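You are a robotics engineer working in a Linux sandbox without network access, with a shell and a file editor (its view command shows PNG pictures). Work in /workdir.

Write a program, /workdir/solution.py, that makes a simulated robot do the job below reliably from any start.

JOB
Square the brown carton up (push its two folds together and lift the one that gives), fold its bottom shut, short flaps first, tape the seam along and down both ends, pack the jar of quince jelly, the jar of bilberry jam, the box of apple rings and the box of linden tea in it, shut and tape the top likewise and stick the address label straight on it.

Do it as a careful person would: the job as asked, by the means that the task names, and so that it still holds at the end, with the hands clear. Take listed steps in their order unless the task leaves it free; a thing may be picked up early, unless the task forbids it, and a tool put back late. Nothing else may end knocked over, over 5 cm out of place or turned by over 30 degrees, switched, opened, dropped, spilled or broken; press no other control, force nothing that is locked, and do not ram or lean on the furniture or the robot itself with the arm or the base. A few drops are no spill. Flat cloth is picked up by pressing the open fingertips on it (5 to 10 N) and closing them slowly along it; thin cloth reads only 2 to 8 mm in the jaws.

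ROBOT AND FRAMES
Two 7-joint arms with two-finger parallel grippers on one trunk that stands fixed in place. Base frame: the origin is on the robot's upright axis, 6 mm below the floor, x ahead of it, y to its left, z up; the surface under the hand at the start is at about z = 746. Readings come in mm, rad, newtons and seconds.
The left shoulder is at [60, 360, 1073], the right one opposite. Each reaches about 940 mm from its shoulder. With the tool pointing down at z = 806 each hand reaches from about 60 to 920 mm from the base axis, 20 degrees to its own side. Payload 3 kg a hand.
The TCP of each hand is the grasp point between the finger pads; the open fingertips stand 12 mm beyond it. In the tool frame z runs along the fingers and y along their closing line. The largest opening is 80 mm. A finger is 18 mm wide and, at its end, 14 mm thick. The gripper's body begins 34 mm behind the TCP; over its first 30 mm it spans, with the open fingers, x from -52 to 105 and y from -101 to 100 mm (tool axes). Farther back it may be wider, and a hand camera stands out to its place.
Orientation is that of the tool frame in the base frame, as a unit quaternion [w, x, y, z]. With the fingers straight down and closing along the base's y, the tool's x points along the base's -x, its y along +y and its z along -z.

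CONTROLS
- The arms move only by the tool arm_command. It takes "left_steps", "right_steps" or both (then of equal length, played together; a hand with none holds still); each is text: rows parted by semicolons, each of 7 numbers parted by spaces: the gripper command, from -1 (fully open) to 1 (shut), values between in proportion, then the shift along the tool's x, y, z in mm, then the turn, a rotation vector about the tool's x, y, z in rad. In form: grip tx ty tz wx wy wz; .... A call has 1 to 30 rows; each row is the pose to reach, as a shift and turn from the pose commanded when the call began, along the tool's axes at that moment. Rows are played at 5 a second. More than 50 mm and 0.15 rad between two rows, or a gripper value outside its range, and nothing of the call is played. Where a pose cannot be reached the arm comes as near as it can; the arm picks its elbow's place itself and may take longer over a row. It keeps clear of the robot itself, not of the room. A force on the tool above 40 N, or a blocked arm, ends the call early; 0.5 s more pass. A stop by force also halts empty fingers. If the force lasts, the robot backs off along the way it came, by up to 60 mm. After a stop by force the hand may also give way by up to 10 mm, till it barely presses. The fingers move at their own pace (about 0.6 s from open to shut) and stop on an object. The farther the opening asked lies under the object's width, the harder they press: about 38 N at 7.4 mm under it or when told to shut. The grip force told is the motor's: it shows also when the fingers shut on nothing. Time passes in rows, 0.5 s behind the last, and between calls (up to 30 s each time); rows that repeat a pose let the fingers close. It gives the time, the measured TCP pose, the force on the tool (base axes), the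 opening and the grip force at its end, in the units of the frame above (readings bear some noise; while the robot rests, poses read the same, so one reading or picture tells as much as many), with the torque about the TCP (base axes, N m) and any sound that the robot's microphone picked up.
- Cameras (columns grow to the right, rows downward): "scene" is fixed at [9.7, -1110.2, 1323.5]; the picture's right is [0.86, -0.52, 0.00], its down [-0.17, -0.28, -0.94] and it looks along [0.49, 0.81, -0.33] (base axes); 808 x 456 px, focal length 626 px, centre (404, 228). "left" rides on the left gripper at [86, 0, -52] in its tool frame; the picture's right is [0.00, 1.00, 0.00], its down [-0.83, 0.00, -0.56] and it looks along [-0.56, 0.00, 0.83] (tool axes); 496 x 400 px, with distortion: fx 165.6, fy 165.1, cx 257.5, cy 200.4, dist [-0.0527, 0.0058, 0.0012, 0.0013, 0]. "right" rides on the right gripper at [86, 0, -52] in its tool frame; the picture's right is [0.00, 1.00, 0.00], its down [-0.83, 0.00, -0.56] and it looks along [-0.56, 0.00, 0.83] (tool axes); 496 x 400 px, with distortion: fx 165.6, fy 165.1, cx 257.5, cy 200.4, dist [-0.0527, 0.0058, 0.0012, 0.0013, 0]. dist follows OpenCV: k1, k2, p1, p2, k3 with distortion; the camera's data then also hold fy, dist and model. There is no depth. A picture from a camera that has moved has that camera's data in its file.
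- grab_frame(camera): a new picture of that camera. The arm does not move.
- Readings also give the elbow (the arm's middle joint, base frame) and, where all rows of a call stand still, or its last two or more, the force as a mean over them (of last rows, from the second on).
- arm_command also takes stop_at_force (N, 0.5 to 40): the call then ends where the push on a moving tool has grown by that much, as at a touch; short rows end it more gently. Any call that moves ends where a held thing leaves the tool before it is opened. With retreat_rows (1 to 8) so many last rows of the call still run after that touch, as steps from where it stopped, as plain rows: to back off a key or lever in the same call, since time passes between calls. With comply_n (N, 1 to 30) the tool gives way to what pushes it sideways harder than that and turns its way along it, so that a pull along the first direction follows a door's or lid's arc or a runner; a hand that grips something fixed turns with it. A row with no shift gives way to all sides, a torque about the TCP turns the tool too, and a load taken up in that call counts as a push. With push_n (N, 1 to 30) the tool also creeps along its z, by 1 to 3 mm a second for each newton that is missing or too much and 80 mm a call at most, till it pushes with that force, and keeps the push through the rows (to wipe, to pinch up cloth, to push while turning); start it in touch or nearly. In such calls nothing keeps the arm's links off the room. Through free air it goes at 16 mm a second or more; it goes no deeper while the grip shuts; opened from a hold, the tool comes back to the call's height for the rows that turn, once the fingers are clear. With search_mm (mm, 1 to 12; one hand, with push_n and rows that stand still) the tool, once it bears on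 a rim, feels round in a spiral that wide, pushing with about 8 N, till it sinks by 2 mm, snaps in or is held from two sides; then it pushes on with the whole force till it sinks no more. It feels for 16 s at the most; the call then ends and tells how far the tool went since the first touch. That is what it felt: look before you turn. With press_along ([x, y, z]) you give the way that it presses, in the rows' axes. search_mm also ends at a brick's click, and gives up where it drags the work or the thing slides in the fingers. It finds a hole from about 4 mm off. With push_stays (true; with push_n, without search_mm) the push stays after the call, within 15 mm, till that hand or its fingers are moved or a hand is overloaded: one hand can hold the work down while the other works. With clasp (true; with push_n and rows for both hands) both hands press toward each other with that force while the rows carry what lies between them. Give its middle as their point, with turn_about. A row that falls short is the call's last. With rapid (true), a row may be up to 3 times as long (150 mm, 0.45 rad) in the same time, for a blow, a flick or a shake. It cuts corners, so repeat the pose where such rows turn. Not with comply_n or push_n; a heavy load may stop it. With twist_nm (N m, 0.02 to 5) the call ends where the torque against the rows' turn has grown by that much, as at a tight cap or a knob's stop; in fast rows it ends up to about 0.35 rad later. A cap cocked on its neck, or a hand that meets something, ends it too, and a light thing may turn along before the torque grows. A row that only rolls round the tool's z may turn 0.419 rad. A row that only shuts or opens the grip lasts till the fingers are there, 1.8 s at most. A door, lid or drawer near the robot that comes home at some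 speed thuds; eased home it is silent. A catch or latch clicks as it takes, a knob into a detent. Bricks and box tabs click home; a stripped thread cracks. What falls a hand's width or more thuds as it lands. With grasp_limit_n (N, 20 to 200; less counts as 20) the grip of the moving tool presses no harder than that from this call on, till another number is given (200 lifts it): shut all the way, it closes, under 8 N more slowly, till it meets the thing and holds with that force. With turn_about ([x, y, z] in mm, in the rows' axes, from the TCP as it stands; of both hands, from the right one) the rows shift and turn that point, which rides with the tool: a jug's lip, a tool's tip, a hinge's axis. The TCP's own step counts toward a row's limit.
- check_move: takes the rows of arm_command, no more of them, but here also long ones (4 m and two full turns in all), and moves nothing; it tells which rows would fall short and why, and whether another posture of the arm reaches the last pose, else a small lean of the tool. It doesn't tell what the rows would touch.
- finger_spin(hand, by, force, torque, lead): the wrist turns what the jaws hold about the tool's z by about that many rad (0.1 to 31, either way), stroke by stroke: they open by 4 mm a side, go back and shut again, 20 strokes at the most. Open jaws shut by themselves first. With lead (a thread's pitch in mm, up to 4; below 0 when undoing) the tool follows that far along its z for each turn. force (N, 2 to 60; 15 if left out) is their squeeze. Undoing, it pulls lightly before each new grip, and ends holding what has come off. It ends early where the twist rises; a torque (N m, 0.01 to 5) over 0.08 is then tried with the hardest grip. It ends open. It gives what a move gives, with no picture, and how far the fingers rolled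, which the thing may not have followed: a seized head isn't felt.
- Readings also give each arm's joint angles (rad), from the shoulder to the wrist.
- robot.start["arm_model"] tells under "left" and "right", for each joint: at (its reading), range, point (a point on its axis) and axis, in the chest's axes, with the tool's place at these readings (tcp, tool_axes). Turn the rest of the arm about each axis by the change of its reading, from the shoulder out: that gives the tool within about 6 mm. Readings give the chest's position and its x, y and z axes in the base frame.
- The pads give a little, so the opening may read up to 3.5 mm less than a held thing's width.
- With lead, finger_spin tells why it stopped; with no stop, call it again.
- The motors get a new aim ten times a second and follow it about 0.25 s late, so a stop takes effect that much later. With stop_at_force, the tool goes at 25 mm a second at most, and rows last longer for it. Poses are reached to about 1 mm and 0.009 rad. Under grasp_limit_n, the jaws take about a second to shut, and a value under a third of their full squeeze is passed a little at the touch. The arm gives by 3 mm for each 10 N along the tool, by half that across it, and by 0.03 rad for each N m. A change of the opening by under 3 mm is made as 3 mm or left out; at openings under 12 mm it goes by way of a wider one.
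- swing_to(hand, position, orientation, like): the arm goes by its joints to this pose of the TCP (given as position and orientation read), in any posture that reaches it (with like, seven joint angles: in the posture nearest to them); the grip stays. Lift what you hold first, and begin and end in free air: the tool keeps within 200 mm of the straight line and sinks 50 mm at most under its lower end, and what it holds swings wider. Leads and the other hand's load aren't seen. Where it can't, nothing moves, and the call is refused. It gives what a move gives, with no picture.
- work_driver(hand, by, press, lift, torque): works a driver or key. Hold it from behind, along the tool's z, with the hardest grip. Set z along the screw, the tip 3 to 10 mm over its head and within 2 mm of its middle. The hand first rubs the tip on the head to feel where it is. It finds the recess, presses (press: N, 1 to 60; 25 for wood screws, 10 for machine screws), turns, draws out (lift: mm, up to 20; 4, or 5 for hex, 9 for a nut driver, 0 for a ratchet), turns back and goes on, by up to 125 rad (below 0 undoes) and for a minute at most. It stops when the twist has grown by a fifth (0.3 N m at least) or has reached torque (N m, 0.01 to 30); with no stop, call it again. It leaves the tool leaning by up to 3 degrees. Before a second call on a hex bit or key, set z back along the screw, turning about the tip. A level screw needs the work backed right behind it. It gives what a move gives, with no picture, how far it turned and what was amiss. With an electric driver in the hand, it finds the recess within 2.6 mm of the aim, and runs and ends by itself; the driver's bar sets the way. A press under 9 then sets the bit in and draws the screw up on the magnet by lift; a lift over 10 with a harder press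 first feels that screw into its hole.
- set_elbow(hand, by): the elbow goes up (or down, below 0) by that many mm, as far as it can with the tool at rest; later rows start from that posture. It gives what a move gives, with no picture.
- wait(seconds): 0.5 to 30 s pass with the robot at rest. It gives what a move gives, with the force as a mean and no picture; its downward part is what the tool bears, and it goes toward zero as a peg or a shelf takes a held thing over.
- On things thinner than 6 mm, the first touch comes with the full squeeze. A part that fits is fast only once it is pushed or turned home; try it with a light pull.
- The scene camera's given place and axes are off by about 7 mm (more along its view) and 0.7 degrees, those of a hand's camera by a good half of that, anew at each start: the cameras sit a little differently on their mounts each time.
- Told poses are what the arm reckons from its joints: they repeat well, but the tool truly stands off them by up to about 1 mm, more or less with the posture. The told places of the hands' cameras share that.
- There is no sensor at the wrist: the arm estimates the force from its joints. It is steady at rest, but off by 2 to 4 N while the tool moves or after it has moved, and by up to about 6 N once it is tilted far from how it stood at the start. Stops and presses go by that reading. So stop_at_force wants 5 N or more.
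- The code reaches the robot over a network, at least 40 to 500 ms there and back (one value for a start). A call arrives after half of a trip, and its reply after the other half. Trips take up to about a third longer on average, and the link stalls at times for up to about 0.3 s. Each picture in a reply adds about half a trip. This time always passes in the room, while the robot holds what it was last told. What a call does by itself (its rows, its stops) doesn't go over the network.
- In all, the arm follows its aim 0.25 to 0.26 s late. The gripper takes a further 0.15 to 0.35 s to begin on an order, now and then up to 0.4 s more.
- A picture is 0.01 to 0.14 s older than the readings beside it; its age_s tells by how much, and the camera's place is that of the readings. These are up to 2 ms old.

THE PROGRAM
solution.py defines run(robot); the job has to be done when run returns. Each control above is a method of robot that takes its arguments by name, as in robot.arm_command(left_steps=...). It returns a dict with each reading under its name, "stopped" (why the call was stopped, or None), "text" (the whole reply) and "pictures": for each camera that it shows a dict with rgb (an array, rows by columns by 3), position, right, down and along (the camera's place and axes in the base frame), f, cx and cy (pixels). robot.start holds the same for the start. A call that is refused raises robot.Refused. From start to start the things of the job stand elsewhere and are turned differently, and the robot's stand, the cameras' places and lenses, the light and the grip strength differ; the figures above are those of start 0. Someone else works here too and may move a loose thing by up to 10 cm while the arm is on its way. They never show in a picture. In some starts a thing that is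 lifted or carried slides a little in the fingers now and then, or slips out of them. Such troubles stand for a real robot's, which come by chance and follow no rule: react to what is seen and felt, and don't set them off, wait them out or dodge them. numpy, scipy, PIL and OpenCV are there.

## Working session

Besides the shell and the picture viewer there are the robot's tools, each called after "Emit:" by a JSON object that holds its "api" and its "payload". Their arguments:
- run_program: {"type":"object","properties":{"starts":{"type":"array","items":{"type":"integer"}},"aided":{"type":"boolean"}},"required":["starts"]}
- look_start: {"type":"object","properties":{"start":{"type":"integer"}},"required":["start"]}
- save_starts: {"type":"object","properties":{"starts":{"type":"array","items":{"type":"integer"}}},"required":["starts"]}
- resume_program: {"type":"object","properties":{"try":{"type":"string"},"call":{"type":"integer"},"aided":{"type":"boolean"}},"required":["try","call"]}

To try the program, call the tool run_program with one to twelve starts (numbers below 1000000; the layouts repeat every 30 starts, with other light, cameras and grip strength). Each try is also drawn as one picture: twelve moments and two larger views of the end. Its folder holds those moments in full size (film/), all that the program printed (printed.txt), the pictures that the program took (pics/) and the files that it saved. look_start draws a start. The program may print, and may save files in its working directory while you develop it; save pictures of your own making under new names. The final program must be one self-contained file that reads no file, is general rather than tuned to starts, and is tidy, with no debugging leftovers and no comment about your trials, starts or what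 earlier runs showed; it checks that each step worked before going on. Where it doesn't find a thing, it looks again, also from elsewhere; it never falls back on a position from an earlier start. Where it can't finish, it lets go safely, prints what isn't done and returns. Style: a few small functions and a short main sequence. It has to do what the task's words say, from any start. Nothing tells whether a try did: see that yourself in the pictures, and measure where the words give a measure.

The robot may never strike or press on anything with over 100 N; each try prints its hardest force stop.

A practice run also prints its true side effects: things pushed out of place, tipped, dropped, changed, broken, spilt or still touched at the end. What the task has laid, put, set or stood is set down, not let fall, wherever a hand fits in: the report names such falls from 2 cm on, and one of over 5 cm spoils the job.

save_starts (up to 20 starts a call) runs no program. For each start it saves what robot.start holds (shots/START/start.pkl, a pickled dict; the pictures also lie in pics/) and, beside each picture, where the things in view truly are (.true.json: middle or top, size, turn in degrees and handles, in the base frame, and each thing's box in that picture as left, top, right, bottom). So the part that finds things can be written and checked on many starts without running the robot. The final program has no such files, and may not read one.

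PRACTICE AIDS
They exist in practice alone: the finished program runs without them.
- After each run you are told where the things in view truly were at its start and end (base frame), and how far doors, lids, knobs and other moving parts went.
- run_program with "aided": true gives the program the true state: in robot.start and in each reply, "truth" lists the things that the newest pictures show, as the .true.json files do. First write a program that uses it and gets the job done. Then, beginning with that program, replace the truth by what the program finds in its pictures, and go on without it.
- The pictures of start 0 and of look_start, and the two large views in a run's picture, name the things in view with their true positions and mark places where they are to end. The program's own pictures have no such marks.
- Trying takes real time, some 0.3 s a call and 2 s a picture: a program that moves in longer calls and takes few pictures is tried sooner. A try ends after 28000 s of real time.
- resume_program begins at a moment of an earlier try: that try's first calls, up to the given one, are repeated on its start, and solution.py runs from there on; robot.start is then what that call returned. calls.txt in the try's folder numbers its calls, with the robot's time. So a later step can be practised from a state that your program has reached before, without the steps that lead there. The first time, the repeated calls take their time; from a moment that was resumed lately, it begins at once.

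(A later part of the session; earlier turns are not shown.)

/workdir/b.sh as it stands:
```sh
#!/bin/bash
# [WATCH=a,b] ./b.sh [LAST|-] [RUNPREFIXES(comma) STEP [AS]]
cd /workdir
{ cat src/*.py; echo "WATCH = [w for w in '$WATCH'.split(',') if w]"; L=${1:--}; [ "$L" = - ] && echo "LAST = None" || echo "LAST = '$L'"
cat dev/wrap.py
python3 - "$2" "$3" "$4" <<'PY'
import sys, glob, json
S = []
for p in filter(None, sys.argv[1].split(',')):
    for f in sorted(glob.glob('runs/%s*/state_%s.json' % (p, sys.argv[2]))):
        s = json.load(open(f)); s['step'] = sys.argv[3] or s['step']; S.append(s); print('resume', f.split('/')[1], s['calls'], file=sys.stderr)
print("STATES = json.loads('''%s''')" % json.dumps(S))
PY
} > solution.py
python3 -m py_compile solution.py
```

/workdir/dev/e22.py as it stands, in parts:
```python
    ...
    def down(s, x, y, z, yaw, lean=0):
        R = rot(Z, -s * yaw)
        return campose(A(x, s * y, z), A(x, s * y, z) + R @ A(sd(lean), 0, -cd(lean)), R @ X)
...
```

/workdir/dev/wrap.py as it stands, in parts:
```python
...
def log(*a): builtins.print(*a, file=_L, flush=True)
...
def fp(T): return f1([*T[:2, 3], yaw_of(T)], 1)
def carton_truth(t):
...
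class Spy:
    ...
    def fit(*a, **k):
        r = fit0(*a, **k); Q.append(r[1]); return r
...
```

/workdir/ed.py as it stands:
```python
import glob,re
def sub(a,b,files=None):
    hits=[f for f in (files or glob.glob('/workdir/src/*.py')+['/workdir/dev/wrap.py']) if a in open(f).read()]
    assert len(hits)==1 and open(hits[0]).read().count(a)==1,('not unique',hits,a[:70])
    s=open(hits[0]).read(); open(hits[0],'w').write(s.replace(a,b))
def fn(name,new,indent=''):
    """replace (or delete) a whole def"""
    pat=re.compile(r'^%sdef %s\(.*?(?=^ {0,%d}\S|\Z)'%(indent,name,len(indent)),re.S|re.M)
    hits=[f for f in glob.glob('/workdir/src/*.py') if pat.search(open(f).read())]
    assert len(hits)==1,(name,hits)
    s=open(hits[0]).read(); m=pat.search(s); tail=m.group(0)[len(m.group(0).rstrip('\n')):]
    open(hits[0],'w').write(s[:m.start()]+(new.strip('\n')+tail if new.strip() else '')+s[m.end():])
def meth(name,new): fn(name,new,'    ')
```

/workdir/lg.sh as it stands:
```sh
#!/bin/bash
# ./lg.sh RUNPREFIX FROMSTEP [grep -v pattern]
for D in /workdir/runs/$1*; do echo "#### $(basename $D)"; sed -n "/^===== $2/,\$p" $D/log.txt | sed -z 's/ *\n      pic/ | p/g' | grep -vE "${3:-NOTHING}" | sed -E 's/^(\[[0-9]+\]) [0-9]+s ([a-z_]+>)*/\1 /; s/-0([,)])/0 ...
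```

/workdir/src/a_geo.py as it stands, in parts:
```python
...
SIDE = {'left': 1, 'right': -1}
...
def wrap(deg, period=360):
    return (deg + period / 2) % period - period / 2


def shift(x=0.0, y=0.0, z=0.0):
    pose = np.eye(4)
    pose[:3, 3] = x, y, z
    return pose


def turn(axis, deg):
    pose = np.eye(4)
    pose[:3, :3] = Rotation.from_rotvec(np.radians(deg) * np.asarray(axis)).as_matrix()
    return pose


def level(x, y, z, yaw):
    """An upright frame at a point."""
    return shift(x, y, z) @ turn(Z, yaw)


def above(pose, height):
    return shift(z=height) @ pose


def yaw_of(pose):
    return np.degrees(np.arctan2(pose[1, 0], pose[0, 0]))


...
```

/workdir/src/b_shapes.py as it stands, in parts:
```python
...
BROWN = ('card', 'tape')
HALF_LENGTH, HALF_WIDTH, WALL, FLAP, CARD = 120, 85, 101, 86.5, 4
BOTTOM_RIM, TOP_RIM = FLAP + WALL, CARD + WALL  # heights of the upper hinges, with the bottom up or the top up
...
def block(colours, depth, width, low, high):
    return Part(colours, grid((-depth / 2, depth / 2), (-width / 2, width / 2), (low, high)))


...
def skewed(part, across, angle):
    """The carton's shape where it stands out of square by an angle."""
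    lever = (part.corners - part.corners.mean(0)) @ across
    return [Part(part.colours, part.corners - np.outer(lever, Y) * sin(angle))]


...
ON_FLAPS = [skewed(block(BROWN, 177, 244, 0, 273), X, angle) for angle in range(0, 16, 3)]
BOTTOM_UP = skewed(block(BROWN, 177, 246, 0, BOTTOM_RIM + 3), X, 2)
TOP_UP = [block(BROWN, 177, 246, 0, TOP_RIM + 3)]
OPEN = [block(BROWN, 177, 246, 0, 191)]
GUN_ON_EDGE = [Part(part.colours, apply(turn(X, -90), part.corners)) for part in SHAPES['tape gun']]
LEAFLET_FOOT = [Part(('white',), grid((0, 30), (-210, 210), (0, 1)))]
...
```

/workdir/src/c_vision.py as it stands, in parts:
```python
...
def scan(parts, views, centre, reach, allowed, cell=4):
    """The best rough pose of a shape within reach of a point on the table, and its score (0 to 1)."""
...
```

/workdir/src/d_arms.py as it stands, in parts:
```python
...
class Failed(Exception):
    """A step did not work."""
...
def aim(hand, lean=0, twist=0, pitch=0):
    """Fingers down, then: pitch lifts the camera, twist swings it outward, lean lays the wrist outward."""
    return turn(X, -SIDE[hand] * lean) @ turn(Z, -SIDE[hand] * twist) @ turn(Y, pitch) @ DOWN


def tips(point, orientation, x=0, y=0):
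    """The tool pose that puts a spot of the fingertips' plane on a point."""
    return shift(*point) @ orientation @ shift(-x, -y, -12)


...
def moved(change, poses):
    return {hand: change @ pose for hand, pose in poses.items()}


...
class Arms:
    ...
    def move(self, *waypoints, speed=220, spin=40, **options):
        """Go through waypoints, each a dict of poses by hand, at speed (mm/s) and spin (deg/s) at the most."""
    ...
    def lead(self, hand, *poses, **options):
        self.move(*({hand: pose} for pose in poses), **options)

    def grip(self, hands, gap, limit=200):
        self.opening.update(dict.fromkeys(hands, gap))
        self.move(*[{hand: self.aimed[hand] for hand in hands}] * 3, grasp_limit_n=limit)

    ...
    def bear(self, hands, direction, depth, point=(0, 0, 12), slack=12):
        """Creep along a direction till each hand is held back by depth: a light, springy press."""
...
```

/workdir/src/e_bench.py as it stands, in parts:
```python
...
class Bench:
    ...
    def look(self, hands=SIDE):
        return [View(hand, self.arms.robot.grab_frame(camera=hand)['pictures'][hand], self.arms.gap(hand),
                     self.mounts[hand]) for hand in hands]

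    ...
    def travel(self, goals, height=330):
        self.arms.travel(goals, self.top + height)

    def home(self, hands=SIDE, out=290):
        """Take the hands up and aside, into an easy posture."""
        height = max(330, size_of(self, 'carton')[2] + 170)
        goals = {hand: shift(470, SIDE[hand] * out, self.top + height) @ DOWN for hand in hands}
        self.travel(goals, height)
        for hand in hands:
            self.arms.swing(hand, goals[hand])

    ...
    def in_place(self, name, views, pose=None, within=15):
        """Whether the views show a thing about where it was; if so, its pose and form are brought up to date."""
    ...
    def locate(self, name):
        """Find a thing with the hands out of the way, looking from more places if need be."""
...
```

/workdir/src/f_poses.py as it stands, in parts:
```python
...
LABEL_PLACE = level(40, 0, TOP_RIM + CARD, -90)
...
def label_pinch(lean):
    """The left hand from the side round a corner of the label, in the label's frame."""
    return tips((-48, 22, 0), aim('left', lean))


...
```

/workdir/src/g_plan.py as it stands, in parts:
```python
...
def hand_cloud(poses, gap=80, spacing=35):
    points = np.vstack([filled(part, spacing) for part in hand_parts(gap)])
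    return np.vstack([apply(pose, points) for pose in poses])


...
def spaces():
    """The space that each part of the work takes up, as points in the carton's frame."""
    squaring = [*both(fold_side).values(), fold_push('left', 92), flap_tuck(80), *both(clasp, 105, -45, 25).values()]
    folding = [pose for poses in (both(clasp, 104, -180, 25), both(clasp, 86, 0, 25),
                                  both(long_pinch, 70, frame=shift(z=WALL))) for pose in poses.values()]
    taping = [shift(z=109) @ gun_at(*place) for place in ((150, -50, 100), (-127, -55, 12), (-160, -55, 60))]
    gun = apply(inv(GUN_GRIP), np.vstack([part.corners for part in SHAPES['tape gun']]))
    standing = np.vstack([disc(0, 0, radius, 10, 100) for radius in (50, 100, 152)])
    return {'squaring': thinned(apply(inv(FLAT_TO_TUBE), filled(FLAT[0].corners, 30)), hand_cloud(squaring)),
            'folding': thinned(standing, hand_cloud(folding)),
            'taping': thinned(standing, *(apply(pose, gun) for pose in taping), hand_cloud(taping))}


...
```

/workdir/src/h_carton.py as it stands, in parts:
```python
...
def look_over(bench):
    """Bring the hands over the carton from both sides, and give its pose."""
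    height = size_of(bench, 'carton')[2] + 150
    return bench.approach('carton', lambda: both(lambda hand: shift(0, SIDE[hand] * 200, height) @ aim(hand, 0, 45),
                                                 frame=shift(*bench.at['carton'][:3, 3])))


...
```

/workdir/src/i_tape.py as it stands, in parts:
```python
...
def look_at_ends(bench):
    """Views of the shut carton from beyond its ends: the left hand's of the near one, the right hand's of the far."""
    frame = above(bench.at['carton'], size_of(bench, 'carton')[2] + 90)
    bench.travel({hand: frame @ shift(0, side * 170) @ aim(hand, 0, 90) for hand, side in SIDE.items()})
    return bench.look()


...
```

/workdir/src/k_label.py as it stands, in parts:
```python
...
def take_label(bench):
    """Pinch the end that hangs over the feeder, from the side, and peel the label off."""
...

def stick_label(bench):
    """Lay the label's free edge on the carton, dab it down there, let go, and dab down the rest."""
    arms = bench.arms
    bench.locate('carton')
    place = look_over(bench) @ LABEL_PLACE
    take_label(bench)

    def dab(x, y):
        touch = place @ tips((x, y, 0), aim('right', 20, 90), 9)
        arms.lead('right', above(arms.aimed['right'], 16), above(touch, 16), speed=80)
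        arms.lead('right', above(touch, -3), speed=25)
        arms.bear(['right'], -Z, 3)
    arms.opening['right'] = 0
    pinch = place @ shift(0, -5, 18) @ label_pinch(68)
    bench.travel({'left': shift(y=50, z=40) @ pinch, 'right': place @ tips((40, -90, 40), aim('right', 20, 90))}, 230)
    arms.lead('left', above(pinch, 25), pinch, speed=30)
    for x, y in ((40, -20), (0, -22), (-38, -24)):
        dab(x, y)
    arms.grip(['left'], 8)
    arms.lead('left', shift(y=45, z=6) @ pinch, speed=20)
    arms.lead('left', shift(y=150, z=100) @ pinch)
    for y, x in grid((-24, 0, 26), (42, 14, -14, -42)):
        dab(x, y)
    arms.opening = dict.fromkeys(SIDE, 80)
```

Emit:
{"api": "resume_program", "payload": {"try": "059_start12", "call": 586, "aided": true}}

```text
start 12: the program ran to its end; ended at 1033 s after 19 calls; force stops 0; side effects: parcel back top is still touched; picture: runs/060_start12/film.png
truly, at the start (base frame, mm): brown carton middle [484.0, 17.0, 733.0], turned -80.0 degrees; jar of quince jelly middle [456.0, 239.0, 762.0], turned -153.0 degrees; brown carton inside top [440.0, 9.0, 820.0], turned -80.0 degrees; jar of bilberry jam middle [343.0, -158.0, 762.0], turned 171.0 degrees; box of apple rings middle [577.0, -316.0, 751.0], turned 58.0 degrees; box of linden tea middle [507.0, 331.0, 749.0], turned -79.0 degrees; address label middle [676.0, 232.0, 806.0], turned -80.0 degrees; brown carton back top flap middle [605.0, -135.0, 743.0], turned to 0.0 degrees (shut 90.0, open 0.0); leaflet middle [839.0, -259.0, 864.0], turned -81.0 degrees; brown carton back wall middle [513.0, -151.0, 743.0], turned to 178.0 degrees (shut 90.0, open 0.0); brown carton right wall middle [519.0, -186.0, 736.0], turned to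 2.0 degrees (shut 90.0, open 0.0); brown carton right bottom flap middle [430.0, -201.0, 736.0], turned to -0.0 degrees (shut 90.0, open 0.0); brown carton back bottom flap middle [420.0, -167.0, 743.0], turned to 0.0 degrees (shut 90.0, open 0.0); brown carton front top flap middle [576.0, 33.0, 733.0], turned to 0.0 degrees (shut 90.0, open 0.0); label feeder middle [702.0, 237.0, 769.0], turned -80.0 degrees; brown carton left top flap middle [566.0, 67.0, 740.0], turned to 0.0 degrees (shut 90.0, open 0.0)
truly, at the end (base frame, mm): brown carton middle [497.0, 159.0, 784.0], turned 0.0 degrees; address label middle [495.0, 109.0, 837.0], turned -89.0 degrees; brown carton back top flap middle [504.0, 28.0, 835.0], turned to 88.7 degrees (shut 90.0, open 0.0); brown carton back wall middle [504.0, -15.0, 784.0], turned to 92.3 degrees (shut 90.0, open 0.0); brown carton front top flap middle [497.0, 115.0, 835.0], turned to 88.7 degrees (shut 90.0, open 0.0); brown carton left top flap middle [422.0, 73.0, 831.0], turned to 89.7 degrees (shut 90.0, open 0.0); brown carton back bottom flap middle [504.0, 28.0, 733.0], turned to 90.0 degrees (shut 90.0, open 0.0); brown carton left wall middle [379.0, 72.0, 784.0], turned to 87.7 degrees (shut 90.0, open 0.0); brown carton right wall middle [622.0, 72.0, 784.0], turned to 87.7 degrees (shut 90.0, open 0.0); label feeder middle [702.0, 236.0, 769.0], turned -80.0 degrees; leaflet middle [839.0, -259.0, 864.0], turned -81.0 degrees
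truly, parts that move: brown carton back top flap turns from 90 (shut) to 0 (open) degrees: 0 at the start, 0 to 88.8 on the way, 88.7 at the end; brown carton back wall turns from 90 (shut) to 0 (open) degrees: 178 at the start, 92.3 to 178 on the way, 92.3 at the end; brown carton right wall turns from 90 (shut) to 0 (open) degrees: 2 at the start, 2 to 87.7 on the way, 87.7 at the end; brown carton right bottom flap turns from 90 (shut) to 0 (open) degrees: -0 at the start, -0 to -0 on the way, -0 at the end; brown carton back bottom flap turns from 90 (shut) to 0 (open) degrees: 0 at the start, 0 to 90 on the way, 90 at the end; brown carton front top flap turns from 90 (shut) to 0 (open) degrees: 0 at the start, 0 to 88.7 on the way, 88.7 at the end; brown carton left top flap turns from 90 (shut) to 0 (open) degrees: 0 at the start, 0 to 89.7 on the way, 89.7 at the end; brown carton left wall turns from 90 (shut) to 0 (open) degrees: 87.7 at the start, 87.7 to 87.7 on the way, 87.7 at the end
```

```bash
cd /workdir && W=330 ./lg.sh 060 trial 'travel[^#]*$|CHECK' | sed -E 's/S .*T w=88//'; rm -f tmp/m.png; ./show.py 60 2 400 left:-1 scene:-1
```

```text
#### 060_start12
===== trial call 586 t 1017.3
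[589] trial:1367 L(530,121,853) g0 R(495,18,851) g0 | p 590 lt=90 bb=90 T w=88 c(500.5,72.0,784.0) yaw-90 label(495,109,837,-89,1,836,839)
[591] bear:1368 R(495,18,851) e(0,1,8) F(-4,-1,18) g0 | p 592 lt=90 bb=90 T w=88 c(500.5,72.0,784.0) yaw-90 label(495,109,837,-89,1,836,838)
[593] bear:1368 L(529,121,852) g0 | p 594 lt=90 bb=90 T w=88 c(500.5,72.0,784.0) yaw-90 label(495,109,837,-89,1,836,838)
[595] trial:1369 L(525,127,852) g0 | p 596 lt=90 bb=90 T w=88 c(500.5,72.0,784.0) yaw-90 label(495,109,837,-89,1,836,838)
[597] trial:1369 L(520,133,852) g0 | p 598 lt=90 bb=90 T w=88 c(500.5,72.0,784.0) yaw-90 label(495,109,837,-89,1,836,838)
[599] trial:1369 L(515,139,852) g0 | p 600 lt=90 bb=90 T w=88 c(500.5,72.0,784.0) yaw-90 label(495,109,837,-89,1,836,838)
[601] trial:1370 L(515,139,911) g0 | p 602 lt=90 bb=90 T w=88 c(500.5,72.0,784.0) yaw-90 label(495,109,837,-89,1,836,838)
===== end call 602 t 1032.3
END lt=90 bb=90 T w=88 c(500.5,72.0,784.0) yaw-90
```

View /workdir/tmp/m.png

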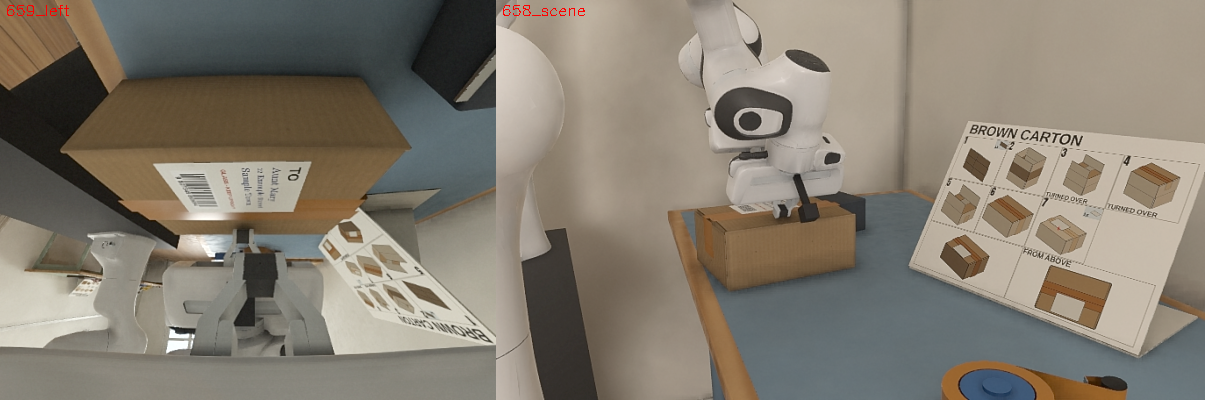

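```bash
cd /workdir && python3 - <<'E'
from ed import *
fn('stick_label','''
def lay_label(bench, place):
    """Lay the label's free edge on the carton, hold it there while the left hand lets go, and dab it down."""
    arms = bench.arms

    def dab(x, y):
        touch = place @ tips((x, y, 0), aim('right', 20, 90), 9)
        arms.lead('right', above(arms.aimed['right'], 16), above(touch, 16), speed=80)
        arms.lead('right', above(touch, -3), speed=25)
        arms.bear(['right'], -Z, 3)
    arms.opening['right'] = 0
    pinch = place @ shift(0, -4, 18) @ label_pinch(68)
    bench.travel({'left': shift(y=50, z=40) @ pinch, 'right': place @ tips((40, -90, 40), aim('right', 20, 90))}, 230)
    arms.lead('left', above(pinch, 25), pinch, speed=30)
    dab(40, -20)
    dab(-35, -22)
    arms.grip(['left'], 8)
    arms.lead('left', shift(y=45, z=6) @ pinch, speed=20)
    arms.lead('left', shift(y=150, z=100) @ pinch)
    for spot in ((0, 0), (42, -24), (42, 26), (-42, 26)):
        dab(*spot)


def smooth_label(bench, label):
    """The right hand holds the carton while the left one strokes the whole label down."""
    arms = bench.arms

    def stroke(x, y, height):
        return label @ tips((x, y, height), aim('left', 8, 90), 9)
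    hold = above(bench.at['carton'], TOP_RIM + CARD) @ turn(Z, -90) @ tips((0, -65, 0), aim('right', 30, 90), 9)
    arms.opening = {'left': 0, 'right': 80}
    bench.travel({'left': stroke(-46, -30, 25), 'right': above(hold, 25)}, 230)
    arms.move({'left': stroke(-46, -30, -2), 'right': above(hold, -4)}, speed=25)
    arms.bear(['right'], -Z, 8)
    height = (arms.bear(['left'], -Z, 2.5)['left'] - stroke(-46, -30, 0))[2, 3]
    for lane, y in enumerate(range(-30, 31, 12)):
        arms.lead('left', *(stroke(x * (-1) ** lane, y, height) for x in (-46, 46)), speed=45)
    arms.move(moved(shift(z=30), arms.aimed), speed=80)
    arms.opening['left'] = 80


def find_label(bench):
    """The label's pose on the carton."""
    views = look_at_ends(bench)
    bench.in_place('carton', views)
    place = bench.at['carton'] @ LABEL_PLACE
    rough, _ = scan(LABEL, views, place[:3, 3], (160, 160), lambda points: norm(points - place[:3, 3], axis=2) < 50)
    label, quality = fit(LABEL, views, level(*rough[:3, 3], wrap(yaw_of(rough), 180)))
    log('CHECK label', quality, fp(inv(place) @ label), fp(label), bench.arms.robot.fresh.get('address label'), carton_truth(bench.arms.robot.fresh))
    if quality < .5 or abs(yaw_of(inv(place) @ label)) > 8:
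        raise Failed('the label does not lie straight on the carton')
    return label


def stick_label(bench):
    bench.locate('carton')
    place = look_over(bench) @ LABEL_PLACE
    take_label(bench)
    lay_label(bench, place)
    bench.arms.opening = dict.fromkeys(SIDE, 80)
    bench.home()
    label = find_label(bench)
    bench.home()
    smooth_label(bench, label)
    bench.home()
    find_label(bench)
    bench.home()
''')
sub('''BOTTOM_UP = skewed(block(BROWN, 177, 246, 0, BOTTOM_RIM + 3), X, 2)
TOP_UP = [block(BROWN, 177, 246, 0, TOP_RIM + 3)]
OPEN = [block(BROWN, 177, 246, 0, 191)]
''','''BOTTOM_UP = skewed(block(BROWN, 177, 246, 0, BOTTOM_RIM + 1), X, 2)
OPEN = skewed(block(BROWN, 177, 246, 0, 189), X, -2)
TOP_UP = skewed(block(BROWN, 177, 246, 0, TOP_RIM + 1), X, -2)
LABEL = [block(('white',), 114, 76, -1, 0)]
''')
sub("hand_cloud(taping))}","hand_cloud(taping),\n                              hand_cloud([turn(Z, 90) @ above(LABEL_PLACE, 18) @ label_pinch(68)]))}")
sub("    bench.travel({hand: frame @ shift(0, side * 170) @ aim(hand, 0, 90) for hand, side in SIDE.items()})\n","""    ends = {hand: frame @ shift(0, side * 170) @ aim(hand, 0, 90) for hand, side in SIDE.items()}
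    for hand in ('right', 'left'):
        bench.travel({hand: ends[hand]})
    views = bench.look()
    for hand in SIDE:
        bench.home([hand])
""")
sub("        bench.home([hand])\n    return bench.look()","        bench.home([hand])\n    return views")
sub("    label = find_label(bench)\n    bench.home()\n    smooth_label(bench, label)\n    bench.home()\n    find_label(bench)\n    bench.home()","    smooth_label(bench, find_label(bench))\n    bench.home()\n    find_label(bench)")
E
./b.sh
```

```text
(no output)
```

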